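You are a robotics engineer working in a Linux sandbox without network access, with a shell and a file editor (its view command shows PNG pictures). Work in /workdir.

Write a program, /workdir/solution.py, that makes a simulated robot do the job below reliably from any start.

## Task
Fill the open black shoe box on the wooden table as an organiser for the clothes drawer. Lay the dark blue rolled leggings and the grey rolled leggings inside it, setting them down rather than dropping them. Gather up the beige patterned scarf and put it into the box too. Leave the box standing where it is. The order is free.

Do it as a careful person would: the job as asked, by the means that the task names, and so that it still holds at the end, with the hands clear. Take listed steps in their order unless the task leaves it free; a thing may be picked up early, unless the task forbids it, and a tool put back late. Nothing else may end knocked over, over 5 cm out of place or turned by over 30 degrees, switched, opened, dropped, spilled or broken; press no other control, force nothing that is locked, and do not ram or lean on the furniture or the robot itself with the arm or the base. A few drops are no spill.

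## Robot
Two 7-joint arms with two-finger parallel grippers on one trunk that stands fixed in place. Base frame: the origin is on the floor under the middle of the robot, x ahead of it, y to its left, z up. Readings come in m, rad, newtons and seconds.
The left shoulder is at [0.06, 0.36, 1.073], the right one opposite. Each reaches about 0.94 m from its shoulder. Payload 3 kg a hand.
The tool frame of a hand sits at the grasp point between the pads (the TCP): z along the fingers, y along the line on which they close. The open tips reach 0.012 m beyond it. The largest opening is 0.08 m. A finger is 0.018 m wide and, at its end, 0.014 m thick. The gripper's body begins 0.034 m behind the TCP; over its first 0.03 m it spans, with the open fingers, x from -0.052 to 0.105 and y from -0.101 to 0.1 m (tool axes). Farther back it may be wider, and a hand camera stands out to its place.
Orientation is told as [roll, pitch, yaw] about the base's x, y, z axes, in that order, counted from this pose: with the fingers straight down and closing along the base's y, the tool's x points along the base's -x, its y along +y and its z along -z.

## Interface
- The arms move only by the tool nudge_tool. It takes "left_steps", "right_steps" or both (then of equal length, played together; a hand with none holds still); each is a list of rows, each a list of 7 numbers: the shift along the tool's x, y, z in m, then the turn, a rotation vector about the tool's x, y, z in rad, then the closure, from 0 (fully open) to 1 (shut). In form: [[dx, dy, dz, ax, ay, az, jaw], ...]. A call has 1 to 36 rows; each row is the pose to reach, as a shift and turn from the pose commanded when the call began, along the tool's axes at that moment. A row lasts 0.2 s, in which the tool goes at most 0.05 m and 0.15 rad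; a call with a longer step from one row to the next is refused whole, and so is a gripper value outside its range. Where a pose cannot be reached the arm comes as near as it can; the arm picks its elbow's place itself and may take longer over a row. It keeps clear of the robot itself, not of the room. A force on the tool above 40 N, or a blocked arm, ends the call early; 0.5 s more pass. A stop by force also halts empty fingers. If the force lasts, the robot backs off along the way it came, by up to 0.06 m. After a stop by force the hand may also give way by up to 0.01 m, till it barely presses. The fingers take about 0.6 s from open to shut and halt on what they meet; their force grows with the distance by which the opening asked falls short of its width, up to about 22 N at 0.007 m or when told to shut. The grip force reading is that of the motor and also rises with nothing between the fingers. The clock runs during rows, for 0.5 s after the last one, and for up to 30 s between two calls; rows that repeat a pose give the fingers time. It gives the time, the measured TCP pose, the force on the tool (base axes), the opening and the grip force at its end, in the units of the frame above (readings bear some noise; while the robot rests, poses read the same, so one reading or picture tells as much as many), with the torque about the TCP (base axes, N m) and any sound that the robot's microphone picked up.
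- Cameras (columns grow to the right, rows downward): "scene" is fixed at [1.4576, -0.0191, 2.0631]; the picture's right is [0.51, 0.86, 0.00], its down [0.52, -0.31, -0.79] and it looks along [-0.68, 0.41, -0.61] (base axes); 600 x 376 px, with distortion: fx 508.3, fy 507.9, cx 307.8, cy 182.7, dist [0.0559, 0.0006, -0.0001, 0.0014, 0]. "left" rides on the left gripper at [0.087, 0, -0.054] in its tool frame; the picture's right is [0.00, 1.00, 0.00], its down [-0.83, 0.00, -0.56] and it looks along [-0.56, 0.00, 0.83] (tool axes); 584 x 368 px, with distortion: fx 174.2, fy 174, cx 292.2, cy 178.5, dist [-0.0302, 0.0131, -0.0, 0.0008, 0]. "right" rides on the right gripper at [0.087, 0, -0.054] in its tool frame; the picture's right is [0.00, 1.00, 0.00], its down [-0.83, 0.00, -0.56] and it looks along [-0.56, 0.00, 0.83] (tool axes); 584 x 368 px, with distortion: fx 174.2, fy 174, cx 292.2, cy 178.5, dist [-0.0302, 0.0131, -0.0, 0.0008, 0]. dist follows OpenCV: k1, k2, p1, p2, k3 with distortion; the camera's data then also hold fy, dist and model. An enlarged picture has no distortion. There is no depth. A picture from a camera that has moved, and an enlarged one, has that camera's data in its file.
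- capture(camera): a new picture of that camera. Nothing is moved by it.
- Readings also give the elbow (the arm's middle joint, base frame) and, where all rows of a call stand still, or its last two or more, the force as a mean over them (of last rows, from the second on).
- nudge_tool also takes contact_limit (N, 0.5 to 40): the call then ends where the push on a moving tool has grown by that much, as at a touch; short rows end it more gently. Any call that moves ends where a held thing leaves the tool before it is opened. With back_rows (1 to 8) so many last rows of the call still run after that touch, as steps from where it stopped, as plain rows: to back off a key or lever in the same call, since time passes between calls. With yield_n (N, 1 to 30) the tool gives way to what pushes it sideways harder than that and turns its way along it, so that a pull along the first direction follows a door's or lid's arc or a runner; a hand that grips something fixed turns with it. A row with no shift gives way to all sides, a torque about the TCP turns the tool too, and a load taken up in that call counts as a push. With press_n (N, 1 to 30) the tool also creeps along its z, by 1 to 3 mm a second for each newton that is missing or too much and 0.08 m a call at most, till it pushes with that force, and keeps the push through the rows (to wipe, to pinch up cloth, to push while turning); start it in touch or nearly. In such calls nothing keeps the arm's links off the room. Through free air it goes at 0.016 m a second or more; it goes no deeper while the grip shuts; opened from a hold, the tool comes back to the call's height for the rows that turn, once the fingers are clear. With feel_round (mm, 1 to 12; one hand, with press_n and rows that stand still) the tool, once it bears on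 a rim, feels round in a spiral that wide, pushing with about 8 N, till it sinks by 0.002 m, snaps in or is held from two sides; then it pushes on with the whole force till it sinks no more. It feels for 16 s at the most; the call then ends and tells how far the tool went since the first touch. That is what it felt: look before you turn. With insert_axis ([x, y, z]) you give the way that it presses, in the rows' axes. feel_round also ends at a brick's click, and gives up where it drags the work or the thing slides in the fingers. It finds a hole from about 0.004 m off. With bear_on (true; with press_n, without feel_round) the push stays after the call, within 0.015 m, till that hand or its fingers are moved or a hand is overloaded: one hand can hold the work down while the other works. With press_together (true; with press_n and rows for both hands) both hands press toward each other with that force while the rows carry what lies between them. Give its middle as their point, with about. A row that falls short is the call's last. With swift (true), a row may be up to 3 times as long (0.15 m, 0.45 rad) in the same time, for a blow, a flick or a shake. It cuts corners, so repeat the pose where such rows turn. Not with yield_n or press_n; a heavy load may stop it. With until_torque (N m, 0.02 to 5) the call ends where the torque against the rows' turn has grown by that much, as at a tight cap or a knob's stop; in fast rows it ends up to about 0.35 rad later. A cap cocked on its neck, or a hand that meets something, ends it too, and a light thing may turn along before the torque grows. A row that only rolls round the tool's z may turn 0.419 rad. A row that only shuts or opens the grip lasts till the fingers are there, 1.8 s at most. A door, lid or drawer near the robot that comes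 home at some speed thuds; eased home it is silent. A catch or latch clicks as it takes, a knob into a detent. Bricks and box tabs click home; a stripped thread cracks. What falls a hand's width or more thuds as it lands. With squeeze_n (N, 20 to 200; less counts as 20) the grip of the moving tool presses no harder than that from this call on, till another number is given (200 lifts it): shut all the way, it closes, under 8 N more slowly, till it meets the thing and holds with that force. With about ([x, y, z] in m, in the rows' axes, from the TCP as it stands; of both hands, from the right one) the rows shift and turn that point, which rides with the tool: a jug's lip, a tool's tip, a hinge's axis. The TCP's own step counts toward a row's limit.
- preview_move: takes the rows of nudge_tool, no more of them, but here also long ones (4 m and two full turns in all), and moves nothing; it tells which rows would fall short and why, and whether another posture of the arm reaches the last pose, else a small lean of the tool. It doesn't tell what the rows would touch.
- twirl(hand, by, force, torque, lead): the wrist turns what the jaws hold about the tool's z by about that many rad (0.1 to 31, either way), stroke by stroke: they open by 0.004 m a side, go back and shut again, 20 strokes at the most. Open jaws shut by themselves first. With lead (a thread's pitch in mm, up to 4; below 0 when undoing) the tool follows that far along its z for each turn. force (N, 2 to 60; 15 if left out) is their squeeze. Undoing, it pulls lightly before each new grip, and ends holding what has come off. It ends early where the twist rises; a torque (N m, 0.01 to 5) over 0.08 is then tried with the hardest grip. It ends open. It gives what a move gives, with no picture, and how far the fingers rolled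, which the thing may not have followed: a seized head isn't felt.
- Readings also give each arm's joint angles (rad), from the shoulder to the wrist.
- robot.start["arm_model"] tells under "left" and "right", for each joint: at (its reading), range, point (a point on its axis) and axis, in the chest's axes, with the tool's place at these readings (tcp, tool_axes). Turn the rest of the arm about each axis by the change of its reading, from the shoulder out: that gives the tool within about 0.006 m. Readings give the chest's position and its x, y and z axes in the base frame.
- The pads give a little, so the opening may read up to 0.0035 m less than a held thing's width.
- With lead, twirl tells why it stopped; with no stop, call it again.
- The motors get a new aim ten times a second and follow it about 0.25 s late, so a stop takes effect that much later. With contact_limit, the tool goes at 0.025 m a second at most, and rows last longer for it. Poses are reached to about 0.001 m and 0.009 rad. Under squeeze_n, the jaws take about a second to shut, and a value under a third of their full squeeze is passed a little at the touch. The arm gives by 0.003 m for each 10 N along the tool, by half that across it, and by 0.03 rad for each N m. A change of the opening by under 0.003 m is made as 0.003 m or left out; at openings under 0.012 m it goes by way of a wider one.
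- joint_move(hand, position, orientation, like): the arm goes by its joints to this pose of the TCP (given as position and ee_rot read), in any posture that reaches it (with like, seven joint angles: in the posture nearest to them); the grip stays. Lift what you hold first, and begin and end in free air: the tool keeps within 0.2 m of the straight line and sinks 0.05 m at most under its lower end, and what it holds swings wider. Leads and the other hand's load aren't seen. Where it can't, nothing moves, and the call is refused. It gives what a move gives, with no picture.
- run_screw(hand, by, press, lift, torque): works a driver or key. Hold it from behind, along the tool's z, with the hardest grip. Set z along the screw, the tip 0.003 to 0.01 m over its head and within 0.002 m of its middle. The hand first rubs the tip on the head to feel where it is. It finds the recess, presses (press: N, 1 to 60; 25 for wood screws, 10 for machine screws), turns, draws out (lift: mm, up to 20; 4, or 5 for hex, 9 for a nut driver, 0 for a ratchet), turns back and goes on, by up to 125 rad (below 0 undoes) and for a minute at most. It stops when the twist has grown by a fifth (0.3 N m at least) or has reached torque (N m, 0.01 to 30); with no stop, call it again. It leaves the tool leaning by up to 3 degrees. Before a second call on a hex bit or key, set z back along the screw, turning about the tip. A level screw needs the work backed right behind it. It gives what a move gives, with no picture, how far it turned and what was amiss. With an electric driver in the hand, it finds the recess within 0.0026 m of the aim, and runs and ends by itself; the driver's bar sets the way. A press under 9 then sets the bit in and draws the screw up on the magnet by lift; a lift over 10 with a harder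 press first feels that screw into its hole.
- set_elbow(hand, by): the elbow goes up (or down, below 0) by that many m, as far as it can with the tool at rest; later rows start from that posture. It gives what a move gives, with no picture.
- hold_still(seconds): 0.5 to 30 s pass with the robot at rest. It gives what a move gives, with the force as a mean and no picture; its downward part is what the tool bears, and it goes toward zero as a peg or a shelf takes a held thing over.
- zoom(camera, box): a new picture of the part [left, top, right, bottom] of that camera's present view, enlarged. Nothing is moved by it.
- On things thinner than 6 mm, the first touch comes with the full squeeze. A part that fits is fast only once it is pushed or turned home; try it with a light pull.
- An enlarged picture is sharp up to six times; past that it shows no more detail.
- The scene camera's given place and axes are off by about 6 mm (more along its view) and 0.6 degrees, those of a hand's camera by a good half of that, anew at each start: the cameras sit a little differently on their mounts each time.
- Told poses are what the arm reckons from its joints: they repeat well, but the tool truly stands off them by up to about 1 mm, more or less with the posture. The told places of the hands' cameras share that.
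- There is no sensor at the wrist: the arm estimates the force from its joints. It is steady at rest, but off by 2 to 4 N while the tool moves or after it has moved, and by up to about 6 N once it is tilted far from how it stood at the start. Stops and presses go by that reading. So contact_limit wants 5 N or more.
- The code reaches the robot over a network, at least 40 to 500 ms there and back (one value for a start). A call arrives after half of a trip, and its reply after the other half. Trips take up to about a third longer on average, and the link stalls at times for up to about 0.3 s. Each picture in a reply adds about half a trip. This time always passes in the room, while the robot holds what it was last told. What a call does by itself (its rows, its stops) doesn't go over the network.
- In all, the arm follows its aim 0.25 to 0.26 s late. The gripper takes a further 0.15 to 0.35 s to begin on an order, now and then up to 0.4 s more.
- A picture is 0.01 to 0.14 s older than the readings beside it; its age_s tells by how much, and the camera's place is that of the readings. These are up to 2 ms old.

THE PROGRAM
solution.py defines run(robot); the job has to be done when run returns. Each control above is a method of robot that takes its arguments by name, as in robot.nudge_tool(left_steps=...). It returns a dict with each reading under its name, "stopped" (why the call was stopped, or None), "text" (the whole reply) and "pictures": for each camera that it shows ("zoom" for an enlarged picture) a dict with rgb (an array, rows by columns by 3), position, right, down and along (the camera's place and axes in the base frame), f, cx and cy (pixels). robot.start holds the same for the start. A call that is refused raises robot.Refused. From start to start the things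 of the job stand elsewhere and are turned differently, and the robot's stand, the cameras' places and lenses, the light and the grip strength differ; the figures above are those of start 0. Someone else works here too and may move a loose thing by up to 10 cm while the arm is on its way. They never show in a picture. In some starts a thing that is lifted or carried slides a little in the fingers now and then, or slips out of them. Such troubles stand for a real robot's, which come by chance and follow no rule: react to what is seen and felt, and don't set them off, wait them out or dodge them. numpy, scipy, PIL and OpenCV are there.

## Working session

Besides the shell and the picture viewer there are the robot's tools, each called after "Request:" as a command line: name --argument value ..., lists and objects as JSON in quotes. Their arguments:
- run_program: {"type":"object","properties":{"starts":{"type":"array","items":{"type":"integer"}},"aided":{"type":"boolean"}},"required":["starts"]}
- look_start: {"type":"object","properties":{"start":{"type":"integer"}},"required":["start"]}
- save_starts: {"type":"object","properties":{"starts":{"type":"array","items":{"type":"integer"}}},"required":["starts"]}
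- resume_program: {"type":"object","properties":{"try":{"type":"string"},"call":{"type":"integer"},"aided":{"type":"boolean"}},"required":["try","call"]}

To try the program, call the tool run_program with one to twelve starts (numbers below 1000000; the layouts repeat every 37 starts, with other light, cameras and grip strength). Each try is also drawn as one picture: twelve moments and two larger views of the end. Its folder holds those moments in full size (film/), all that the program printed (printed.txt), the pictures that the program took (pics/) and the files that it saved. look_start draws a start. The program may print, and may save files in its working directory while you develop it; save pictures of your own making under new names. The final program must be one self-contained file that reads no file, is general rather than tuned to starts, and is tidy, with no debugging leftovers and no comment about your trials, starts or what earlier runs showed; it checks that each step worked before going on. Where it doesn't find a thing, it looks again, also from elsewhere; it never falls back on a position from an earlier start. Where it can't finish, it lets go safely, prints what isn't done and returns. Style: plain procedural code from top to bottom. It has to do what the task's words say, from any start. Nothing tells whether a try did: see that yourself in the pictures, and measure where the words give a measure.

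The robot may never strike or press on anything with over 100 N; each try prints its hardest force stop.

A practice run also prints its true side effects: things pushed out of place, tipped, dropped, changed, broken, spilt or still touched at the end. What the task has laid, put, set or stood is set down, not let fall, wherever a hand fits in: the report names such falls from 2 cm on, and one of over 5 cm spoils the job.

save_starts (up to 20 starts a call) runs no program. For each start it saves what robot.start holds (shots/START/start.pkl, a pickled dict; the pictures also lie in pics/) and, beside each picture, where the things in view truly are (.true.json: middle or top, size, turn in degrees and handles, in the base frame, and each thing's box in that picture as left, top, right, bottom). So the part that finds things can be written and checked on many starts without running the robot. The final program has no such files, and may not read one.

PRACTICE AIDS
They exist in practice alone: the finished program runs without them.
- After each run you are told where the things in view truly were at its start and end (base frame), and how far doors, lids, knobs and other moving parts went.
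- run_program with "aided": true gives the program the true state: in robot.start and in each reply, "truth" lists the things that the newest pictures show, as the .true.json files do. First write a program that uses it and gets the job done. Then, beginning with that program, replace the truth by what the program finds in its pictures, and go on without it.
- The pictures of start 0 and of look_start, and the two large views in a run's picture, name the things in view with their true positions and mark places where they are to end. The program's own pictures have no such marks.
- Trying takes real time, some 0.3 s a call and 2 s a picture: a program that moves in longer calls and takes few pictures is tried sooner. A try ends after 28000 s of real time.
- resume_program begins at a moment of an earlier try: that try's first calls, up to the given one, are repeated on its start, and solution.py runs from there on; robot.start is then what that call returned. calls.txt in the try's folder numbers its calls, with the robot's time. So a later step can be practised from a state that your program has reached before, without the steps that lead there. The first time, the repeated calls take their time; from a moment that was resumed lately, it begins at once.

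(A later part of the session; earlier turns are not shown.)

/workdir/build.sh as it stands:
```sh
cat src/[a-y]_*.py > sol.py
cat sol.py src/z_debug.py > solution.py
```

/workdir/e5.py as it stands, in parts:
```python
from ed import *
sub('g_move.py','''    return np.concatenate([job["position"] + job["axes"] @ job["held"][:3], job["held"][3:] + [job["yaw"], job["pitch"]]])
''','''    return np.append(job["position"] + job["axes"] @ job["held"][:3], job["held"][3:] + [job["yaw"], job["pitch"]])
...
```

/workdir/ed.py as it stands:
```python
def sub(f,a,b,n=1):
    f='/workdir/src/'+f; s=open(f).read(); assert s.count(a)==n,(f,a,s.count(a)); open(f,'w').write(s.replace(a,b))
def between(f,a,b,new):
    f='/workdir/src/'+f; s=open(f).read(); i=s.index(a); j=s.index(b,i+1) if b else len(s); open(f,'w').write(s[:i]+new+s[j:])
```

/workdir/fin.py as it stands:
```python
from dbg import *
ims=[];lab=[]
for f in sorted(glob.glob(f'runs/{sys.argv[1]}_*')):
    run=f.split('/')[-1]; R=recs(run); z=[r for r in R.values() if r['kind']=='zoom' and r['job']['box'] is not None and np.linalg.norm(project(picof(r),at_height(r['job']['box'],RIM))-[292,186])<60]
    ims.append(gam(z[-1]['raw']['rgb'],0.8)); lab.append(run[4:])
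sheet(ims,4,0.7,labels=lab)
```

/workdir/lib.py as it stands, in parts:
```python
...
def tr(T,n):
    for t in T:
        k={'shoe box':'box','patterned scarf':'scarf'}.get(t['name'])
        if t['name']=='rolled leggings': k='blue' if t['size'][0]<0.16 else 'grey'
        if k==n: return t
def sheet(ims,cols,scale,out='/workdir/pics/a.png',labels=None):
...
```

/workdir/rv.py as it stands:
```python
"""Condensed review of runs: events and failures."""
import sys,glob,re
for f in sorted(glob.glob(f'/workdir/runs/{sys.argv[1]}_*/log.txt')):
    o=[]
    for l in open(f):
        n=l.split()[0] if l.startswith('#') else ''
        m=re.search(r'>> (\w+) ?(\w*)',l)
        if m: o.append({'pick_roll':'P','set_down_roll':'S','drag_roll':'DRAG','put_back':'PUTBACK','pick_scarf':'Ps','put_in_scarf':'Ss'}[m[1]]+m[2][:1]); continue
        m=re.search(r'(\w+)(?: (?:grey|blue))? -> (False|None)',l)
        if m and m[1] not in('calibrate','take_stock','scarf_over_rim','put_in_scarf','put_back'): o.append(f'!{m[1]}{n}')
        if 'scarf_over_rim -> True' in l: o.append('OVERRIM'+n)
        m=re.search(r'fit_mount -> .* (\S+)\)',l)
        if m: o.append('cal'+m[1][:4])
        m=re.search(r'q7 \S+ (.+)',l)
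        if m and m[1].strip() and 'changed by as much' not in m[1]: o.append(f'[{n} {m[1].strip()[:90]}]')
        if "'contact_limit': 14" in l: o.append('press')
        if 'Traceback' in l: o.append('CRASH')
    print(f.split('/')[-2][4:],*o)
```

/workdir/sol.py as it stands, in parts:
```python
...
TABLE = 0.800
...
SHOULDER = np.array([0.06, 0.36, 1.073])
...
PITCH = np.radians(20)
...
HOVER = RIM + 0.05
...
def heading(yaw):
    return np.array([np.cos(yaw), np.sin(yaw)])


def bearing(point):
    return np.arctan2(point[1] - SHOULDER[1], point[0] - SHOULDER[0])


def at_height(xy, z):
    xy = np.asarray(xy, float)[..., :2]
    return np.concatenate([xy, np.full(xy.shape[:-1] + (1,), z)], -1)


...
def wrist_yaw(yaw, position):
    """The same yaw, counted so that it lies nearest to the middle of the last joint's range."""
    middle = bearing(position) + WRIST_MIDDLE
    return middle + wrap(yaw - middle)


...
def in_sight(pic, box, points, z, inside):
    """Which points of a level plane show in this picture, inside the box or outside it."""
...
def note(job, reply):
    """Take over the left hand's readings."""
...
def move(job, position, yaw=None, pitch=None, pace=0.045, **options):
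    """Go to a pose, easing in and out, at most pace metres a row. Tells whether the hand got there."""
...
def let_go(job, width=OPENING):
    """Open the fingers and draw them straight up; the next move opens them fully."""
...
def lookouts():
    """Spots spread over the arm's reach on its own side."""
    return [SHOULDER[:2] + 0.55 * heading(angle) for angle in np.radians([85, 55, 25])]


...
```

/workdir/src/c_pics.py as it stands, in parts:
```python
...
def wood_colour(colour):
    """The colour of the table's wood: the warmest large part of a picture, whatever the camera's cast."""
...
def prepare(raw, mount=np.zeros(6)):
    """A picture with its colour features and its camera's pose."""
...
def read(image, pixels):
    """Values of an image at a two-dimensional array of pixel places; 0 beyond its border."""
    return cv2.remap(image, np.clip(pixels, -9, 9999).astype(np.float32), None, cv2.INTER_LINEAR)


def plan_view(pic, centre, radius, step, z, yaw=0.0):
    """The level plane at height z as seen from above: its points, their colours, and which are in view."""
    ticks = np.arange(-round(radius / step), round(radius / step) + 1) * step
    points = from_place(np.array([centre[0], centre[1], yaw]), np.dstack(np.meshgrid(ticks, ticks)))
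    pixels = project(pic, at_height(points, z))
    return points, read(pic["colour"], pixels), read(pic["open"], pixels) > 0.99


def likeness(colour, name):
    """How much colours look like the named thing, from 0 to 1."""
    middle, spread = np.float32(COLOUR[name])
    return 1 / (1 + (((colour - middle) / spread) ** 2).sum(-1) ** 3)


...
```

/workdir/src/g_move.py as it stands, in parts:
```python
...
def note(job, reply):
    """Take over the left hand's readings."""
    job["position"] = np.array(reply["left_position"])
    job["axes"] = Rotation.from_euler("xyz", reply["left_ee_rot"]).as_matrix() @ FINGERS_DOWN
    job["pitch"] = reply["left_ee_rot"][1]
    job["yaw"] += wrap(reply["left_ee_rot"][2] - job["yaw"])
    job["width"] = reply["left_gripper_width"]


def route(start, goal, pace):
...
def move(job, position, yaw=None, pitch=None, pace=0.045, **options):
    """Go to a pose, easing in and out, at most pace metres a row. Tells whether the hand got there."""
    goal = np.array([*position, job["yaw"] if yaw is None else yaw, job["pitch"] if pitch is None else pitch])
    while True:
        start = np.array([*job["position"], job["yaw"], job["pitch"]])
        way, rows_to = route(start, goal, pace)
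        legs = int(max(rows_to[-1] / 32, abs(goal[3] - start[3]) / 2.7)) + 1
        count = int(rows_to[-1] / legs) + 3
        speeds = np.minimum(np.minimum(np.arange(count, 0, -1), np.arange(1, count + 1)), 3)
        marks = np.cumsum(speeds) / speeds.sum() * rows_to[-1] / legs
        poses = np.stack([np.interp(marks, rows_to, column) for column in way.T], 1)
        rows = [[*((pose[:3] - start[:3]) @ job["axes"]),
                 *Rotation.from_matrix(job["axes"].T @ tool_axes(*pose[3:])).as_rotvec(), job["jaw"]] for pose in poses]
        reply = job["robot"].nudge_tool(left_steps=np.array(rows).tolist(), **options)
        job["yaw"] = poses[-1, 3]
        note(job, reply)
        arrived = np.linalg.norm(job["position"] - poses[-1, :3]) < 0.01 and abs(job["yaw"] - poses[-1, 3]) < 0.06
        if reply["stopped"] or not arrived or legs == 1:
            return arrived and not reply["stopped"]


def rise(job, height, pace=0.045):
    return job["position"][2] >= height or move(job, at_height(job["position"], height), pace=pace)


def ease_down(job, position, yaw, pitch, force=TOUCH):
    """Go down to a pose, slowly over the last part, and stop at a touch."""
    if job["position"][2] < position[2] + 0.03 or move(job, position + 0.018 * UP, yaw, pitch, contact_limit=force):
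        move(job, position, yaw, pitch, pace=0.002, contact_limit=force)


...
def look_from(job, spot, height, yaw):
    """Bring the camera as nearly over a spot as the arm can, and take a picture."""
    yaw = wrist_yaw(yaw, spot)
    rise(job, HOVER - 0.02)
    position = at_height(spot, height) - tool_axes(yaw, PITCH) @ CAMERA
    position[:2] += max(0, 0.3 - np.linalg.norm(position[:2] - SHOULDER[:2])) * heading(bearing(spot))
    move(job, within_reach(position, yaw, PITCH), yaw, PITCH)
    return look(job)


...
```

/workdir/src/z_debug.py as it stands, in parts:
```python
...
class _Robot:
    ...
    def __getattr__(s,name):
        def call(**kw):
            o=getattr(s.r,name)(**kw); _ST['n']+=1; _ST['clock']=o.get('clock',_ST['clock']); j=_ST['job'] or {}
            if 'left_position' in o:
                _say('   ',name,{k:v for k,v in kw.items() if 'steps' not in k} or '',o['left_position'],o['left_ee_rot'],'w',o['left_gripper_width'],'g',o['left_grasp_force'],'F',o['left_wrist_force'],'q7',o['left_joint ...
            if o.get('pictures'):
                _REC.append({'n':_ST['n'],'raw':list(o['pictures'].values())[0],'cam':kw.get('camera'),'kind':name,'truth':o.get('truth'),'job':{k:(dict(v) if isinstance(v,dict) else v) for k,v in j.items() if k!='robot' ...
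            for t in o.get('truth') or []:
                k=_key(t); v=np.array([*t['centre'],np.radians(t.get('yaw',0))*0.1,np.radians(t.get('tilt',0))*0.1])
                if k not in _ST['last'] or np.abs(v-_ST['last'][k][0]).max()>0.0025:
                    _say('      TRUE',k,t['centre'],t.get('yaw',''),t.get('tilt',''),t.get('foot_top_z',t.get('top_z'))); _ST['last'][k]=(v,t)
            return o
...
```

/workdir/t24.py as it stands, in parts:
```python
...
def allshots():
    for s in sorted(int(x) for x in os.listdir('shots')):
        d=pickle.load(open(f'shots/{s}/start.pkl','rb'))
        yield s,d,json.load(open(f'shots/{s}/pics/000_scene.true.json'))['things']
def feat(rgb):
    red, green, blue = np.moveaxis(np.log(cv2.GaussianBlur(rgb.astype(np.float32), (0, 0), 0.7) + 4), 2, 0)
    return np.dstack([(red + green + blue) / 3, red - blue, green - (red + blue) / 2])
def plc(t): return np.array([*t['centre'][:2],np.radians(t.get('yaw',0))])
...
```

Request:
resume_program --try "012_start231" --call 89

```text
start 231: the program ran to its end; ended at 159 s after 1 calls; force stops 0; side effects: scarf is still touched; picture: runs/018_start231/film.png
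truly, at the start (base frame, m): rolled leggings middle [0.138, 0.874, 0.82], turned 60.0 degrees; shoe box middle [0.444, 0.833, 0.858], turned 29.0 degrees; rolled leggings middle [0.027, 1.036, 0.82], turned -160.0 degrees; patterned scarf middle [0.593, 0.623, 0.807], its own corners (two of the hem, then the upper outer ends) [[0.613, 0.805, 0.801], [0.412, 0.615, 0.819], [0.581, 0.428, 0.806], [0.77, 0.607, 0.803]], the middle of its top edge [0.66, 0.516, 0.811], 34% lying open
truly, at the end (base frame, m): rolled leggings middle [0.479, 0.851, 0.824], turned -62.0 degrees; shoe box middle [0.444, 0.833, 0.858], turned 29.0 degrees; rolled leggings middle [0.408, 0.813, 0.824], turned 120.0 degrees; patterned scarf middle [0.448, 0.835, 0.952], its own corners (two of the hem, then the upper outer ends) [[0.343, 0.838, 0.882], [0.418, 0.768, 0.852], [0.581, 0.839, 0.88], [0.483, 0.922, 0.876]], the middle of its top edge [0.556, 0.881, 0.969], 11% lying open
clock: 156.6
left_position: [0.4531, 0.8236, 1.1678]
left_ee_rot: [-0.003, -0.002, 0.437]
left_wrist_force: [0.5, -0.9, 0.9]
left_moment: [0.05, 0.0, 0.06]
left_gripper_width: 0.0082
left_grasp_force: 42.7
left_joint angles: [-2.852, -0.641, 1.602, 1.599, 0.646, 1.531, -0.838]
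left_elbow: [0.2671, 0.3848, 1.3252]
left hand out of reach, approached as far as the arm can: row 17 (row 17: joint 1 at its end (1 is at the shoulder); short by 0.007 m and 0.035 rad)
right_position: [0.484, 0.0332, 1.1574]
right_ee_rot: [0.0, 0.0, 0.0]
right_wrist_force: [-2.3, 0.4, 0.3]
right_moment: [-0.05, -0.21, -0.08]
right_gripper_width: 0.08
right_grasp_force: 0.1
right_joint angles: [0.654, 0.049, 0.094, 1.7
13 None clock: 159.4
left_position: [0.447, 0.8302, 1.0022]
left_ee_rot: [-0.002, 0.002, 0.485]
left_wrist_force: [-0.8, -1.2, 1.3]
left_moment: [0.2, 0.07, 0.12]
left_gripper_width: 0.0082
left_grasp_force: 42.6
left_joint angles: [-2.859, -1.093, 1.569, 1.838, 1.105, 1.454, -1.04]
left_elbow: [0.352, 0.3611, 1.219]
left hand out of reach, approached as far as the arm can: row 11 (row 11: joint 1 at its end (1 is at the shoulder); short by 0.018 m and 0.017 rad)
right_position: [0.4841, 0.033, 1.1574]
right_ee_rot: [0.0, 0.0, 0.0]
right_wrist_force: [-0.7, 0.1, -1.3]
right_moment: [0.04, 0.1, -0.15]
right_gripper_width: 0.08
right_grasp_force: 0.0
right_joint angles: [0.654, 0.049, 0.094, 1.785, -0.005, 1.307, 0.752]
right_elbow: [0.1331, -0.2939, 1.385]
left joints allow a turn about the tool's z of: [2.618, -3.142]
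chest position: [0.0001, 0.0, 1.0731]
chest axes: [[1.0, -0.0001, -0.0001], [0
False
```

```bash
cd /workdir; cat /tmp/h.txt; python3 -c "
import pickle
d=pickle.load(open('shots/0/start.pkl','rb')); m=d['arm_model']['left']
print(m if len(str(m))<1500 else str(m)[:1500])"
cp sol.py solution.py; cat >> solution.py <<'EOF'

def run(robot):
    job = {"robot": robot, "jaw": 1.0, "yaw": 0.436}
    o = robot.start
    note(job, o)
    q = o["left_joint angles"]; b = bearing(job["position"])
    def show(o): print(o["clock"], o["left_position"], o["left_ee_rot"], o["left_joint angles"], o["left_elbow"], o["stopped"], o["left_gripper_width"], [l for l in o["text"].split("\n") if "hand" in l])
    o = robot.joint_move(hand="left", position=o["left_position"], orientation=o["left_ee_rot"], like=[-b, 0.3, 0, q[3], 0, q[5], job["yaw"] - b])
    show(o); note(job, o)
    class R:
        def nudge_tool(s, **k):
            o = robot.nudge_tool(**k); show(o); return o
    job["robot"] = R()
    print(move(job, np.array([0.445, 0.833, HOVER]), 0.504, 0.0, 0.02))
    let_go(job)
    for spot in [np.array([0.445, 0.833]), *lookouts(), np.array([0.445, 0.833]), np.array([0.1, 0.9])]:
        for h, y in ((1.25, -np.pi), (1.1, -1.0), (0.97, 1.0)):
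            move(job, at_height(spot, h), wrist_yaw(bearing(spot) + y, spot), PITCH)
EOF
```

```text
hint off [(9, 0.05), (24, 0.07), (25, 0.07), (31, 0.08), (1006, 0.05), (1031, 0.1), (1058, 0.16), (1061, 0.08), (1088, 0.07)]
{'at': [-1.41843, -0.44017, -0.1131, 2.31937, -0.05061, 1.26083, -1.50535], 'range': [[-2.86234, 2.86234], [-1.72788, 1.72788], [-2.86234, 2.86234], [0.10472, 3.03687], [-2.86234, 2.86234], [-0.57596, 3.12414], [-3.64774, 2.07694]], 'point': [[0.06, 0.36, 0.0], [0.06, 0.36, 0.0], [0.0396, 0.2269, 0.2859], [0.0416, 0.3016, 0.3208], [0.063, 0.6919, 0.2819], [0.063, 0.6919, 0.2819], [0.0687, 0.7796, 0.1749]], 'axis': [[0.0, 0.0, -1.0], [-0.9884, 0.1518, 0.0], [0.0647, 0.4212, -0.9047], [-0.9976, 0.0499, -0.0481], [-0.0622, -0.9501, 0.3056], [-0.9979, 0.0654, 0.0001], [0.0001, 0.0006, 1.0]], 'slides': [False, False, False, False, False, False, False], 'tcp': [0.0687, 0.7795, 0.0749], 'tool_axes': [[-1.0, -0.0001, 0.0001], [-0.0001, 1.0, -0.0006], [-0.0001, -0.0006, -1.0]]}
```

Request:
resume_program --try "012_start231" --call 89

```text
start 231: the program crashed; ended at 157 s after 1 calls; force stops 0; side effects: scarf is still touched; picture: runs/019_start231/film.png
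truly, at the start (base frame, m): rolled leggings middle [0.138, 0.874, 0.82], turned 60.0 degrees; shoe box middle [0.444, 0.833, 0.858], turned 29.0 degrees; rolled leggings middle [0.027, 1.036, 0.82], turned -160.0 degrees; patterned scarf middle [0.593, 0.623, 0.807], its own corners (two of the hem, then the upper outer ends) [[0.613, 0.805, 0.801], [0.412, 0.615, 0.819], [0.581, 0.428, 0.806], [0.77, 0.607, 0.803]], the middle of its top edge [0.66, 0.516, 0.811], 34% lying open
truly, at the end (base frame, m): rolled leggings middle [0.479, 0.851, 0.824], turned -62.0 degrees; shoe box middle [0.444, 0.833, 0.858], turned 29.0 degrees; rolled leggings middle [0.408, 0.813, 0.824], turned 120.0 degrees; patterned scarf middle [0.455, 0.828, 1.117], its own corners (two of the hem, then the upper outer ends) [[0.349, 0.84, 1.048], [0.421, 0.763, 1.017], [0.587, 0.827, 1.045], [0.496, 0.914, 1.041]], the middle of its top edge [0.565, 0.868, 1.135], 11% lying open
Traceback (most recent call last):
  File "solution.py", line 1227, in run
    o = robot.joint_move(hand="left", position=o["left_position"], orientation=o["left_ee_rot"], like=[-b, 0.3, 0, q[3], 0, q[5], job["yaw"] - b])
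Refused: it found no way there; nothing moved
```

```bash
cd /workdir; cp sol.py solution.py; cat >> solution.py <<'EOF'

def run(robot):
    job = {"robot": robot, "jaw": 1.0, "yaw": 0.436}
    note(job, robot.start)
    def show(t, o):
        e = np.array(o["left_elbow"]) - SHOULDER; b = bearing(o["left_position"])
        print(t, o["clock"], np.round(o["left_position"], 2), "q", np.round(o["left_joint angles"], 2), "off", round(float(e[:2] @ heading(b + np.pi / 2)), 2), o["stopped"] or "", *[l[:110] for l in o["text"].split("\n") if "hand" in l or "elbow w" in l])
    class R:
        def nudge_tool(s, **k):
            o = robot.nudge_tool(**k); show("  n", o); return o
    def up():
        try:
            o = robot.set_elbow(hand="left", by=0.2); show("  E", o); note(job, o)
        except robot.Refused as e: print("  refused", e)
    job["robot"] = R()
    up()
    b = bearing(job["position"])
    move(job, at_height(SHOULDER[:2] + 0.4 * heading(b), 1.2), b - 0.7, 0.0)
    up(); up()
    move(job, np.array([0.445, 0.833, 1.17]), 0.504, 0.0)
    move(job, np.array([0.445, 0.833, HOVER]), 0.504, 0.0, 0.02)
    let_go(job)
    for spot in [np.array([0.445, 0.833]), np.array([0.2, 0.7]), np.array([0.6, 0.6]), np.array([0.05, 1.0])]:
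        for h, y in ((1.2, -np.pi), (0.97, 1.0)):
            move(job, at_height(spot, h), wrist_yaw(bearing(spot) + y, spot), PITCH)
        up()
EOF
```

```text
(no output)
```

Request:
resume_program --try "012_start231" --call 89

```text
start 231: the program ran to its end; ended at 237 s after 27 calls; force stops 0; side effects: none; picture: runs/020_start231/film.png
truly, at the start (base frame, m): rolled leggings middle [0.138, 0.874, 0.82], turned 60.0 degrees; shoe box middle [0.444, 0.833, 0.858], turned 29.0 degrees; rolled leggings middle [0.027, 1.036, 0.82], turned -160.0 degrees; patterned scarf middle [0.593, 0.623, 0.807], its own corners (two of the hem, then the upper outer ends) [[0.613, 0.805, 0.801], [0.412, 0.615, 0.819], [0.581, 0.428, 0.806], [0.77, 0.607, 0.803]], the middle of its top edge [0.66, 0.516, 0.811], 34% lying open
truly, at the end (base frame, m): rolled leggings middle [0.479, 0.851, 0.824], turned -62.0 degrees; shoe box middle [0.444, 0.833, 0.858], turned 29.0 degrees; rolled leggings middle [0.408, 0.813, 0.824], turned 120.0 degrees; patterned scarf middle [0.454, 0.808, 0.848], its own corners (two of the hem, then the upper outer ends) [[0.336, 0.801, 0.806], [0.408, 0.749, 0.828], [0.586, 0.872, 0.805], [0.512, 0.908, 0.82]], the middle of its top edge [0.576, 0.816, 0.861], 17% lying open
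2.2   0.57  1.61 -1.25] off -0.21 
  E 161.5 [0.32 0.67 1.2 ] q [-1.1  -0.51  0.18  2.24  0.09  1.41 -0.78] off -0.03  left hand out of reach, approached as far as the arm can: row 1
  E 162.4 [0.32 0.66 1.2 ] q [-1.1  -0.52  0.18  2.24  0.09  1.41 -0.78] off -0.03  left hand out of reach, approached as far as the arm can: row 1
  n 164.4 [0.44 0.83 1.17] q [-1.1   0.16  0.23  1.62 -0.04  1.37 -0.36] off 0.01 
  n 167.6 [0.44 0.83 0.97] q [-1.06  0.3   0.18  1.96 -0.07  0.89 -0.34] off 0.01 
  n 169.3 [0.44 0.83 0.97] q [-1.06  0.3   0.18  1.96 -0.07  0.89 -0.34] off 0.01 
  n 172.5 [0.45 0.83 1.08] q [-1.15  0.17  0.33  1.83 -0.26  1.13 -1.59] off 0.01 
  n 175.7 [0.45 0.83 1.2 ] q [-1.18 -0.06  0.28  1.91  0.02  0.94 -3.15] off -0.0 
  n 179.9 [0.45 0.83 1.09] q [-1.09  0.31  0.34  1.61 -0.38  1.46 -0.85] off 0.01 
  n 184.1 [0.44 0.83 0.97] q [-1.07  0.41  0.12  1.75  0.24  1.21  0.82] off 0.03 
  E 185.0 [0.44 0.83 0.97] q [-1.08  0.41  0.12  1.75  0.24  1.21  0.82] off 0.03  left hand out of reach, approached as far as the arm can: row 1
  n 189.0 [0.32 0.77 1.08] q [-1.07 -0.09  0.17  2.12 -0.27  1.33 -0.84] off -0.01 
  n 193.0 [0.2 0.7 1.2] q [-0.79 -0.87 -0.29  2.56 -0.31  1.1  -2.88] off 0.09 
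  n 197.2 [0.2  0.7  1.08] q [-1.36 -0.46  0.29  2.47 -0.17  1.31 -0.94] off -0.04 
  n 201.4 [0.2  0.7  0.97] q [-1.63 -0.28  0.33  2.62  0.41  1.07  0.62] off -0.03 
  E 202.3 [0.2  0.7  0.97] q [-1.62 -0.29  0.33  2.62  0.41  1.07  0.62] off -0.03  left hand out of reach, approached as far as the arm can: row 1
  n 207.1 [0.4  0.65 1.08] q [-1.2  -0.22  0.57  2.22 -0.17  1.32 -0.87] off -0.04 
  n 211.8 [0.6 0.6 1.2] q [-0.76 -0.12  0.32  1.98  0.06  0.93 -3.18] off -0.01 
  n 216.0 [0.6  0.6  1.09] q [-0.76  0.26  0.48  1.7  -0.4   1.44 -0.82] off 0.01 
  n 220.2 [0.6  0.6  0.97] q [-0.74  0.36  0.27  1.84  0.2   1.17  0.85] off 0.04 
  E 221.1 [0.6  0.6  0.97] q [-0.74  0.36  0.27  1.84  0.2   1.18  0.85] off 0.04  left hand out of reach, approached as far as the arm can: row 1
  n 224.5 [0.32 0.8  1.08] q [-1.02 -0.01  0.09  2.03 -0.3   1.32 -0.89] off -0.01 
  n 227.9 [0.05 1.   1.2 ] q [-1.22  0.04 -0.37  1.8   0.01  0.96 -3.15] off -0.0 
  n 232.1 [0.05 1.   1.08] q [-1.17  0.42 -0.41  1.48 -0.13  1.45 -1.02] off -0.05 
  n 236.3 [0.05 1.   0.97] q [-1.22  0.57 -0.56  1.59  0.56  1.36  0.65] off -0.04 
  E 237.4 [0.05 1.   0.97] q [-1.35  0.53 -0.39  1.59  0.48  1.32  0.7 ] off -0.02  left hand out of reach, approached as far as the arm can: row 1
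```

```bash
cd /workdir; cat > e6.py <<'EOF'
from ed import *
sub('g_move.py','''    job["width"] = reply["left_gripper_width"]
''','''    job["width"] = reply["left_gripper_width"]
    job["elbow"], job["joints"] = np.array(reply["left_elbow"]), reply["left_joint angles"]
''')
sub('g_move.py','''job["pitch"] if pitch is None else pitch])
    while True:
''','''job["pitch"] if pitch is None else pitch])
    shortfalls = 0
    while shortfalls < 3:
''')
sub('g_move.py','''        arrived = np.linalg.norm(job["position"] - poses[-1, :3]) < 0.01 and abs(job["yaw"] - poses[-1, 3]) < 0.06
        if reply["stopped"] or not arrived or legs == 1:
            return arrived and not reply["stopped"]
''','''        if reply["stopped"]:
            return False
        if np.linalg.norm(job["position"] - poses[-1, :3]) > 0.01 or abs(job["yaw"] - poses[-1, 3]) > 0.06:
            shortfalls += 1
        elif legs == 1:
            return True
    return False
''')
sub('g_move.py','''def ease_down(''','''def raise_elbow(job):
    """Undo the elbow's sideways drift, which would bring the first joint to its end.

    An upper arm that has twisted far comes back only with the hand drawn in."""
    outwards = bearing(job["position"])
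    if abs(job["joints"][2]) > 1.0:
        move(job, at_height(SHOULDER[:2] + 0.4 * heading(outwards), 1.2))
    if abs((job["elbow"] - SHOULDER)[:2] @ heading(outwards + np.pi / 2)) > 0.04:
        note(job, job["robot"].set_elbow(hand="left", by=0.2))


def ease_down(''')
sub('g_move.py','''    rise(job, HOVER - 0.02)
    position = at_height(spot, height)''','''    rise(job, HOVER - 0.02)
    raise_elbow(job)
    position = at_height(spot, height)''')
sub('z_debug.py',"""'q7',o['left_joint angles'][6],o['stopped'] or '',""","""'Q',np.round(o['left_joint angles'][:6],2).tolist(),'off','%.2f'%((np.array(o['left_elbow'])-SHOULDER)[:2]@heading(bearing(o['left_position'])+np.pi/2)),'q7',o['left_joint angles'][6],o['stopped'] or '',*[l[60:170] for l in o['text'].split('\\n') if 'out of reach' in l and name=='nudge_tool'],""")
EOF
python3 e6.py; sh build.sh; python3 -c "import sol"; cat > qs.py <<'EOF'
import sys,glob,re,numpy as np
for f in sorted(glob.glob(f'/workdir/runs/{sys.argv[1]}_*/log.txt')):
    t=open(f).read(); M=re.findall(r'Q (\[.*?\]) off (\S+)',t); Q=np.array([eval(m[0]) for m in M]); off=np.array([float(m[1]) for m in M])
    print(f.split('/')[-2][9:],'q1',Q[:,0].min(),Q[:,0].max(),'q3',np.abs(Q[:,2]).max(),'q5',np.abs(Q[:,4]).max(),'off',np.abs(off).max(),'elbow calls',t.count('set_elbow'))
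EOF
```

```text
(no output)
```

Request:
run_program --starts '[227,231,1026,1082,1068,1065,1047,1058,1031,1054]'

```text
start 227: the program ran to its end; ended at 142 s after 84 calls; force stops 0; side effects: none; picture: runs/021_start227/film.png
truly, at the start (base frame, m): rolled leggings middle [0.334, 0.973, 0.82], turned 130.0 degrees; shoe box middle [0.428, 0.746, 0.858], turned -136.0 degrees; rolled leggings middle [0.098, 1.052, 0.82], turned 177.0 degrees; patterned scarf middle [0.664, 0.623, 0.807], its own corners (two of the hem, then the upper outer ends) [[0.684, 0.805, 0.801], [0.482, 0.615, 0.819], [0.652, 0.428, 0.806], [0.84, 0.607, 0.803]], the middle of its top edge [0.731, 0.516, 0.811], 34% lying open
truly, at the end (base frame, m): rolled leggings middle [0.457, 0.774, 0.824], turned 134.0 degrees; shoe box middle [0.428, 0.746, 0.858], turned -136.0 degrees; rolled leggings middle [0.398, 0.718, 0.824], turned 135.0 degrees; patterned scarf middle [0.437, 0.75, 0.857], its own corners (two of the hem, then the upper outer ends) [[0.332, 0.714, 0.814], [0.411, 0.66, 0.829], [0.571, 0.785, 0.805], [0.471, 0.837, 0.806]], the middle of its top edge [0.531, 0.805, 0.85], 15% lying open

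start 231: the program ran to its end; ended at 153 s after 87 calls; force stops 0; side effects: none; picture: runs/021_start231/film.png
truly, at the start (base frame, m): rolled leggings middle [0.138, 0.874, 0.82], turned 60.0 degrees; shoe box middle [0.444, 0.833, 0.858], turned 29.0 degrees; rolled leggings middle [0.027, 1.036, 0.82], turned -160.0 degrees; patterned scarf middle [0.593, 0.623, 0.807], its own corners (two of the hem, then the upper outer ends) [[0.613, 0.805, 0.801], [0.412, 0.615, 0.819], [0.581, 0.428, 0.806], [0.77, 0.607, 0.803]], the middle of its top edge [0.66, 0.516, 0.811], 34% lying open
truly, at the end (base frame, m): rolled leggings middle [0.478, 0.851, 0.824], turned -62.0 degrees; shoe box middle [0.444, 0.833, 0.858], turned 29.0 degrees; rolled leggings middle [0.408, 0.813, 0.824], turned 120.0 degrees; patterned scarf middle [0.448, 0.835, 0.855], its own corners (two of the hem, then the upper outer ends) [[0.34, 0.813, 0.805], [0.395, 0.756, 0.823], [0.583, 0.865, 0.811], [0.495, 0.919, 0.816]], the middle of its top edge [0.553, 0.884, 0.853], 15% lying open

start 1026: the program ran to its end; ended at 168 s after 86 calls; force stops 0; side effects: none; picture: runs/021_start1026/film.png
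truly, at the start (base frame, m): rolled leggings middle [0.329, 0.709, 0.82], turned -79.0 degrees; shoe box middle [0.555, 0.861, 0.858], turned 117.0 degrees; rolled leggings middle [0.006, 1.067, 0.82], turned -149.0 degrees; patterned scarf middle [0.664, 0.553, 0.807], its own corners (two of the hem, then the upper outer ends) [[0.684, 0.734, 0.801], [0.482, 0.545, 0.819], [0.652, 0.357, 0.806], [0.84, 0.537, 0.803]], the middle of its top edge [0.731, 0.446, 0.811], 34% lying open
truly, at the end (base frame, m): rolled leggings middle [0.57, 0.821, 0.824], turned -153.0 degrees; shoe box middle [0.555, 0.861, 0.858], turned 117.0 degrees; rolled leggings middle [0.538, 0.898, 0.824], turned -152.0 degrees; patterned scarf middle [0.561, 0.861, 0.855], its own corners (two of the hem, then the upper outer ends) [[0.544, 0.982, 0.805], [0.47, 0.901, 0.843], [0.557, 0.709, 0.805], [0.641, 0.824, 0.827]], the middle of its top edge [0.579, 0.745, 0.859], 18% lying open
truly, parts that move: iron heat dial turns from 0 (shut) to 270 (open) degrees: 0 at the start, 0 to 0 on the way, 0 at the end

start 1082: the program ran to its end; ended at 168 s after 85 calls; force stops 0; side effects: none; picture: runs/021_start1082/film.png
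truly, at the start (base frame, m): rolled leggings middle [0.138, 0.874, 0.82], turned 60.0 degrees; shoe box middle [0.444, 0.833, 0.858], turned 29.0 degrees; rolled leggings middle [0.027, 1.036, 0.82], turned -160.0 degrees; patterned scarf middle [0.594, 0.623, 0.807], its own corners (two of the hem, then the upper outer ends) [[0.613, 0.805, 0.801], [0.412, 0.615, 0.819], [0.581, 0.428, 0.806], [0.77, 0.607, 0.803]], the middle of its top edge [0.66, 0.516, 0.811], 34% lying open
truly, at the end (base frame, m): rolled leggings middle [0.485, 0.853, 0.824], turned 119.0 degrees; shoe box middle [0.444, 0.833, 0.858], turned 29.0 degrees; rolled leggings middle [0.409, 0.814, 0.824], turned 120.0 degrees; patterned scarf middle [0.453, 0.833, 0.857], its own corners (two of the hem, then the upper outer ends) [[0.342, 0.826, 0.809], [0.413, 0.749, 0.833], [0.599, 0.85, 0.805], [0.481, 0.93, 0.828]], the middle of its top edge [0.545, 0.883, 0.841], 16% lying open

start 1068: the program ran to its end; ended at 133 s after 80 calls; force stops 0; side effects: none; picture: runs/021_start1068/film.png
truly, at the start (base frame, m): rolled leggings middle [0.25, 0.967, 0.82], turned 146.0 degrees; shoe box middle [0.318, 0.742, 0.858], turned -135.0 degrees; rolled leggings middle [0.02, 0.942, 0.82], turned -48.0 degrees; patterned scarf middle [0.523, 0.552, 0.807], its own corners (two of the hem, then the upper outer ends) [[0.543, 0.734, 0.801], [0.341, 0.545, 0.819], [0.51, 0.357, 0.806], [0.699, 0.537, 0.803]], the middle of its top edge [0.589, 0.446, 0.811], 34% lying open
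truly, at the end (base frame, m): rolled leggings middle [0.349, 0.772, 0.824], turned 134.0 degrees; shoe box middle [0.318, 0.742, 0.858], turned -135.0 degrees; rolled leggings middle [0.289, 0.714, 0.824], turned -45.0 degrees; patterned scarf middle [0.319, 0.747, 0.854], its own corners (two of the hem, then the upper outer ends) [[0.248, 0.651, 0.805], [0.31, 0.651, 0.835], [0.437, 0.78, 0.805], [0.345, 0.838, 0.818]], the middle of its top edge [0.4, 0.82, 0.849], 16% lying open

start 1065: the program ran to its end; ended at 178 s after 80 calls; force stops 0; side effects: none; picture: runs/021_start1065/film.png
truly, at the start (base frame, m): rolled leggings middle [0.371, 0.989, 0.82], turned 67.0 degrees; shoe box middle [0.419, 0.755, 0.858], turned 56.0 degrees; rolled leggings middle [0.034, 1.083, 0.82], turned -84.0 degrees; patterned scarf middle [0.664, 0.553, 0.807], its own corners (two of the hem, then the upper outer ends) [[0.684, 0.734, 0.801], [0.482, 0.545, 0.819], [0.652, 0.357, 0.806], [0.84, 0.537, 0.803]], the middle of its top edge [0.731, 0.446, 0.811], 34% lying open
truly, at the end (base frame, m): rolled leggings middle [0.397, 0.719, 0.824], turned -34.0 degrees; shoe box middle [0.419, 0.754, 0.858], turned 56.0 degrees; rolled leggings middle [0.444, 0.791, 0.824], turned -33.0 degrees; patterned scarf middle [0.421, 0.754, 0.855], its own corners (two of the hem, then the upper outer ends) [[0.35, 0.663, 0.805], [0.424, 0.661, 0.829], [0.534, 0.852, 0.805], [0.416, 0.853, 0.829]], the middle of its top edge [0.477, 0.851, 0.845], 15% lying open
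truly, parts that move: iron heat dial turns from 0 (shut) to 270 (open) degrees: 0 at the start, 0 to 0 on the way, 0 at the end

start 1047: the program ran to its end; ended at 195 s after 90 calls; force stops 0; side effects: none; picture: runs/021_start1047/film.png
truly, at the start (base frame, m): rolled leggings middle [0.215, 0.89, 0.82], turned 37.0 degrees; shoe box middle [0.361, 0.75, 0.858], turned -142.0 degrees; rolled leggings middle [0.113, 1.003, 0.82], turned 93.0 degrees; patterned scarf middle [0.593, 0.553, 0.807], its own corners (two of the hem, then the upper outer ends) [[0.613, 0.734, 0.801], [0.412, 0.545, 0.819], [0.581, 0.357, 0.806], [0.77, 0.537, 0.803]], the middle of its top edge [0.66, 0.446, 0.811], 34% lying open
truly, at the end (base frame, m): rolled leggings middle [0.398, 0.773, 0.824], turned 127.0 degrees; shoe box middle [0.361, 0.751, 0.858], turned -142.0 degrees; rolled leggings middle [0.33, 0.724, 0.824], turned 128.0 degrees; patterned scarf middle [0.369, 0.751, 0.854], its own corners (two of the hem, then the upper outer ends) [[0.259, 0.727, 0.805], [0.336, 0.664, 0.827], [0.516, 0.777, 0.805], [0.404, 0.841, 0.811]], the middle of its top edge [0.471, 0.801, 0.851], 15% lying open

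start 1058: the program ran to its end; ended at 211 s after 112 calls; force stops 0; side effects: none; picture: runs/021_start1058/film.png
truly, at the start (base frame, m): rolled leggings middle [0.253, 0.831, 0.82], turned 49.0 degrees; shoe box middle [0.458, 0.795, 0.858], turned -134.0 degrees; rolled leggings middle [0.03, 1.04, 0.82], turned -30.0 degrees; patterned scarf middle [0.664, 0.553, 0.807], its own corners (two of the hem, then the upper outer ends) [[0.684, 0.734, 0.801], [0.482, 0.545, 0.819], [0.652, 0.357, 0.806], [0.84, 0.537, 0.803]], the middle of its top edge [0.731, 0.446, 0.811], 34% lying open
truly, at the end (base frame, m): rolled leggings middle [0.484, 0.828, 0.824], turned -45.0 degrees; shoe box middle [0.458, 0.795, 0.858], turned -134.0 degrees; rolled leggings middle [0.43, 0.766, 0.824], turned -45.0 degrees; patterned scarf middle [0.458, 0.802, 0.855], its own corners (two of the hem, then the upper outer ends) [[0.376, 0.705, 0.805], [0.456, 0.709, 0.838], [0.593, 0.857, 0.805], [0.467, 0.887, 0.828]], the middle of its top edge [0.536, 0.881, 0.853], 16% lying open

start 1031: the program ran to its end; ended at 177 s after 85 calls; force stops 0; side effects: none; picture: runs/021_start1031/film.png
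truly, at the start (base frame, m): rolled leggings middle [0.25, 0.967, 0.82], turned 146.0 degrees; shoe box middle [0.318, 0.742, 0.858], turned -135.0 degrees; rolled leggings middle [0.02, 0.942, 0.82], turned -48.0 degrees; patterned scarf middle [0.523, 0.552, 0.807], its own corners (two of the hem, then the upper outer ends) [[0.543, 0.734, 0.801], [0.341, 0.545, 0.819], [0.51, 0.357, 0.806], [0.699, 0.537, 0.803]], the middle of its top edge [0.589, 0.446, 0.811], 34% lying open
truly, at the end (base frame, m): rolled leggings middle [0.353, 0.769, 0.824], turned 135.0 degrees; shoe box middle [0.318, 0.743, 0.858], turned -135.0 degrees; rolled leggings middle [0.289, 0.713, 0.824], turned -45.0 degrees; patterned scarf middle [0.319, 0.748, 0.854], its own corners (two of the hem, then the upper outer ends) [[0.238, 0.659, 0.805], [0.305, 0.655, 0.835], [0.456, 0.799, 0.805], [0.354, 0.839, 0.816]], the middle of its top edge [0.413, 0.816, 0.86], 16% lying open

start 1054: the program ran to its end; ended at 185 s after 102 calls; force stops 0; side effects: none; picture: runs/021_start1054/film.png
truly, at the start (base frame, m): rolled leggings middle [0.081, 0.931, 0.82], turned -65.0 degrees; shoe box middle [0.504, 0.83, 0.858], turned 38.0 degrees; rolled leggings middle [-0.016, 1.127, 0.82], turned 121.0 degrees; patterned scarf middle [0.593, 0.553, 0.807], its own corners (two of the hem, then the upper outer ends) [[0.613, 0.734, 0.801], [0.412, 0.545, 0.819], [0.581, 0.357, 0.806], [0.77, 0.537, 0.803]], the middle of its top edge [0.66, 0.446, 0.811], 34% lying open
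truly, at the end (base frame, m): rolled leggings middle [0.542, 0.853, 0.824], turned -51.0 degrees; shoe box middle [0.504, 0.83, 0.858], turned 38.0 degrees; rolled leggings middle [0.472, 0.805, 0.824], turned 128.0 degrees; patterned scarf middle [0.511, 0.833, 0.856], its own corners (two of the hem, then the upper outer ends) [[0.405, 0.795, 0.806], [0.48, 0.742, 0.827], [0.636, 0.904, 0.805], [0.536, 0.924, 0.817]], the middle of its top edge [0.595, 0.904, 0.842], 16% lying open
truly, parts that move: iron heat dial turns from 0 (shut) to 270 (open) degrees: 0 at the start, 0 to 0 on the way, 0 at the end
```

```bash
cd /workdir; python3 rv.py 021; python3 qs.py 021; python3 fin.py 021
```

```text
start1026 cal0.16 Pb S Pg S Ps Ss
start1031 cal0.31 Pg S Pb S Ps Ss
start1047 cal0.61 Pg S Pb DRAGb S Ps Ss
start1054 cal0.14 Pg S Pb !roll_stays#45 !pick_roll#46 Pb S Ps Ss
start1058 cal0.53 Pg !roll_stays#26 !pick_roll#27 Pg S Pb DRAGb S Ps Ss
start1065 cal0.59 Pg S Pb S Ps Ss
start1068 cal0.23 Pg S Pb S Ps Ss
start1082 cal0.13 Pg S Pb S Ps Ss
start227 cal0.57 Pg S Pb S Ps Ss
start231 cal0.58 Pg S Pb S Ps Ss
1026 q1 -1.43 -0.52 q3 0.46 q5 0.48 off 0.06 elbow calls 0
1031 q1 -1.6 0.0 q3 0.56 q5 0.83 off 0.29 elbow calls 2
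1047 q1 -1.81 -0.82 q3 0.72 q5 0.52 off 0.08 elbow calls 0
1054 q1 -1.65 -0.84 q3 0.7 q5 0.64 off 0.08 elbow calls 1
1058 q1 -1.73 0.23 q3 1.02 q5 0.89 off 0.28 elbow calls 2
1065 q1 -1.84 -0.71 q3 0.68 q5 0.68 off 0.09 elbow calls 0
1068 q1 -1.77 -0.75 q3 0.5 q5 0.53 off 0.04 elbow calls 0
1082 q1 -1.67 -1.06 q3 1.05 q5 0.82 off 0.12 elbow calls 2
227 q1 -1.43 0.27 q3 0.83 q5 0.8 off 0.21 elbow calls 1
231 q1 -1.75 -0.93 q3 0.81 q5 1.03 off 0.09 elbow calls 1
```

View /workdir/pics/a.png

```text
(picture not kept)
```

```bash
cd /workdir; for s in 1031 1058 227; do echo $s; grep -E ' Q \[' runs/021_start$s/log.txt | sed -E 's/ +/ /g; s/ w .* Q / Q /; s/nudge_tool//; s/\{.contact_limit.: 7\}//' | awk '{for(i=1;i<=NF;i++) if($i=="off"){v=$(i+1); if(v<0)v=-v; if(v>0.09||p){ if(!p) print prev; print; }; p=(v>0.09)}; prev=$0}' | cut -c1-150 | head -14; done
```

```text
1031

#2 t6.5  [0.1976, 0.6377, 1.1993] [0.002, 0.349, -2.03] Q [0.0, -1.38, -0.56, 2.59, -0.83, 1.61] off 0.29 q7 -2.363 
#5 t11.5 set_elbow {'hand': 'left', 'by': 0.2} [0.1984, 0.6377, 1.1993] [0.0, 0.349, -2.03] Q [-0.82, -1.06, -0.19, 2.66, -0.24, 1.19] off 0.08 q7 -2.
1058

#2 t6.2  [0.2782, 0.6567, 1.1997] [0.002, 0.345, -2.206] Q [0.23, -1.24, -0.69, 2.48, -0.89, 1.5] off 0.28 q7 -2.395 
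#5 t10.0 set_elbow {'hand': 'left', 'by': 0.2} [0.2782, 0.6567, 1.1993] [0.002, 0.345, -2.202] Q [-0.68, -0.84, -0.19, 2.56, -0.2, 1.08] off 0.06 q7 -
#95 t168.1  [0.6673, 0.5602, 1.052] [-0.003, 0.345, -0.923] Q [-0.9, 0.52, 0.85, 1.56, -0.68, 1.47] off 0.06 q7 -0.846 
#97 t170.8  [0.6683, 0.5577, 0.9649] [-0.002, 0.0, -0.915] Q [-1.12, 0.59, 0.93, 1.8, -0.55, 1.03] off 0.11 q7 -0.892 
#98 t172.0  [0.6673, 0.5585, 0.9361] [-0.002, 0.0, -0.915] Q [-1.1, 0.62, 0.89, 1.82, -0.58, 0.98] off 0.11 q7 -0.874 
#99 t176.9   [0.6679, 0.5577, 0.8304] [0.0, 0.0, -0.923] Q [-1.0, 0.79, 0.75, 1.82, -0.72, 0.83] off 0.13 q7 -0.801 
#100 t179.8   [0.6682, 0.5587, 0.8163] [-0.002, 0.0, -0.923] Q [-0.98, 0.82, 0.73, 1.81, -0.74, 0.81] off 0.13 q7 -0.796 stopped in row 11 (left hand)
#101 t183.7  [0.6684, 0.5589, 0.8182] [0.003, 0.0, -0.92] Q [-0.98, 0.81, 0.73, 1.82, -0.74, 0.81] off 0.12 q7 -0.792 
#102 t187.1  [0.6677, 0.5591, 1.1674] [0.002, 0.002, -0.92] Q [-1.13, 0.41, 1.02, 1.48, -0.35, 1.44] off 0.07 q7 -1.025 
227

#2 t6.2  [0.3699, 0.7046, 1.199] [0.004, 0.348, -2.305] Q [0.27, -0.84, -0.83, 2.3, -0.76, 1.21] off 0.21 q7 -2.576 
#5 t9.9 set_elbow {'hand': 'left', 'by': 0.2} [0.37, 0.7046, 1.1989] [0.005, 0.347, -2.302] Q [-0.65, -0.52, -0.16, 2.35, -0.1, 0.95] off 0.03 q7 -3.0
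```

```bash
cd /workdir; cat > t28.py <<'EOF'
from t24 import *
np.set_printoptions(precision=2,suppress=True,linewidth=150)
D=pickle.load(open('cols.pkl','rb')); rows=[]; ims={}
for s,d,T in allshots():
    for cam in ('left','scene'):
        ref=wood_colour(feat(d['pictures'][cam]['rgb'])); v=D[cam][s]
        rows.append((s,cam,[float(likeness(np.float32(v[k]-ref),k)) for k in('wood','blue','grey','scarf')],v['wood']-ref))
    pic=prepare(d['pictures']['scene']); box=plc(tr(T,'box'))
    pts,c,seen=plan_view(pic,box,0.5,0.008,TABLE); c=cv2.GaussianBlur(c,(0,0),1.5)
    m=seen&in_sight(pic,box,pts,TABLE,False)&(c[...,2]>-0.02)&(c[...,1]>-0.3)&(c[...,0]>0.35)
    ims[s]=(int((m&(c[...,1]>0.1)).sum()),float(np.percentile(c[m][:,1],95)) if m.sum()>30 else 0,d['pictures']['scene']['rgb'])
L=[r for r in rows if r[1]=='left']
print('left likeness min',np.nanmin([r[2] for r in L],0),'wood-ref',np.nanpercentile([r[3] for r in L],[0,2,50,98,100],axis=0).T)
Sc=[r for r in rows if r[1]=='scene']
print('scene scarf likeness',np.sort([r[2][3] for r in Sc])[:8],[r[0] for r in sorted(Sc,key=lambda r:r[2][3])[:8]])
o=sorted(ims,key=lambda s:-ims[s][0])[:8]; print([(s,ims[s][0],round(ims[s][1],2)) for s in o])
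sheet([ims[s][2] for s in o],4,0.6,labels=o)
EOF
python3 t28.py
```

```text
left likeness min [0.98 0.29 0.9  0.98] wood-ref [[-0.29 -0.21  0.03  0.18  0.26]
 [-0.03 -0.03  0.01  0.03  0.1 ]
 [-0.01 -0.    0.    0.    0.01]]
scene scarf likeness [0.05 0.14 0.75 0.81 0.84 0.97 0.97 0.98] [31, 1040, 1054, 4, 1016, 7, 1014, 1063]
[(31, 1772, 0.27), (1067, 1517, 0.19), (1054, 1108, 0.17), (1016, 1030, 0.15), (1043, 896, 0.18), (11, 534, 0.15), (7, 438, 0.14), (1040, 184, 0.2)]
```

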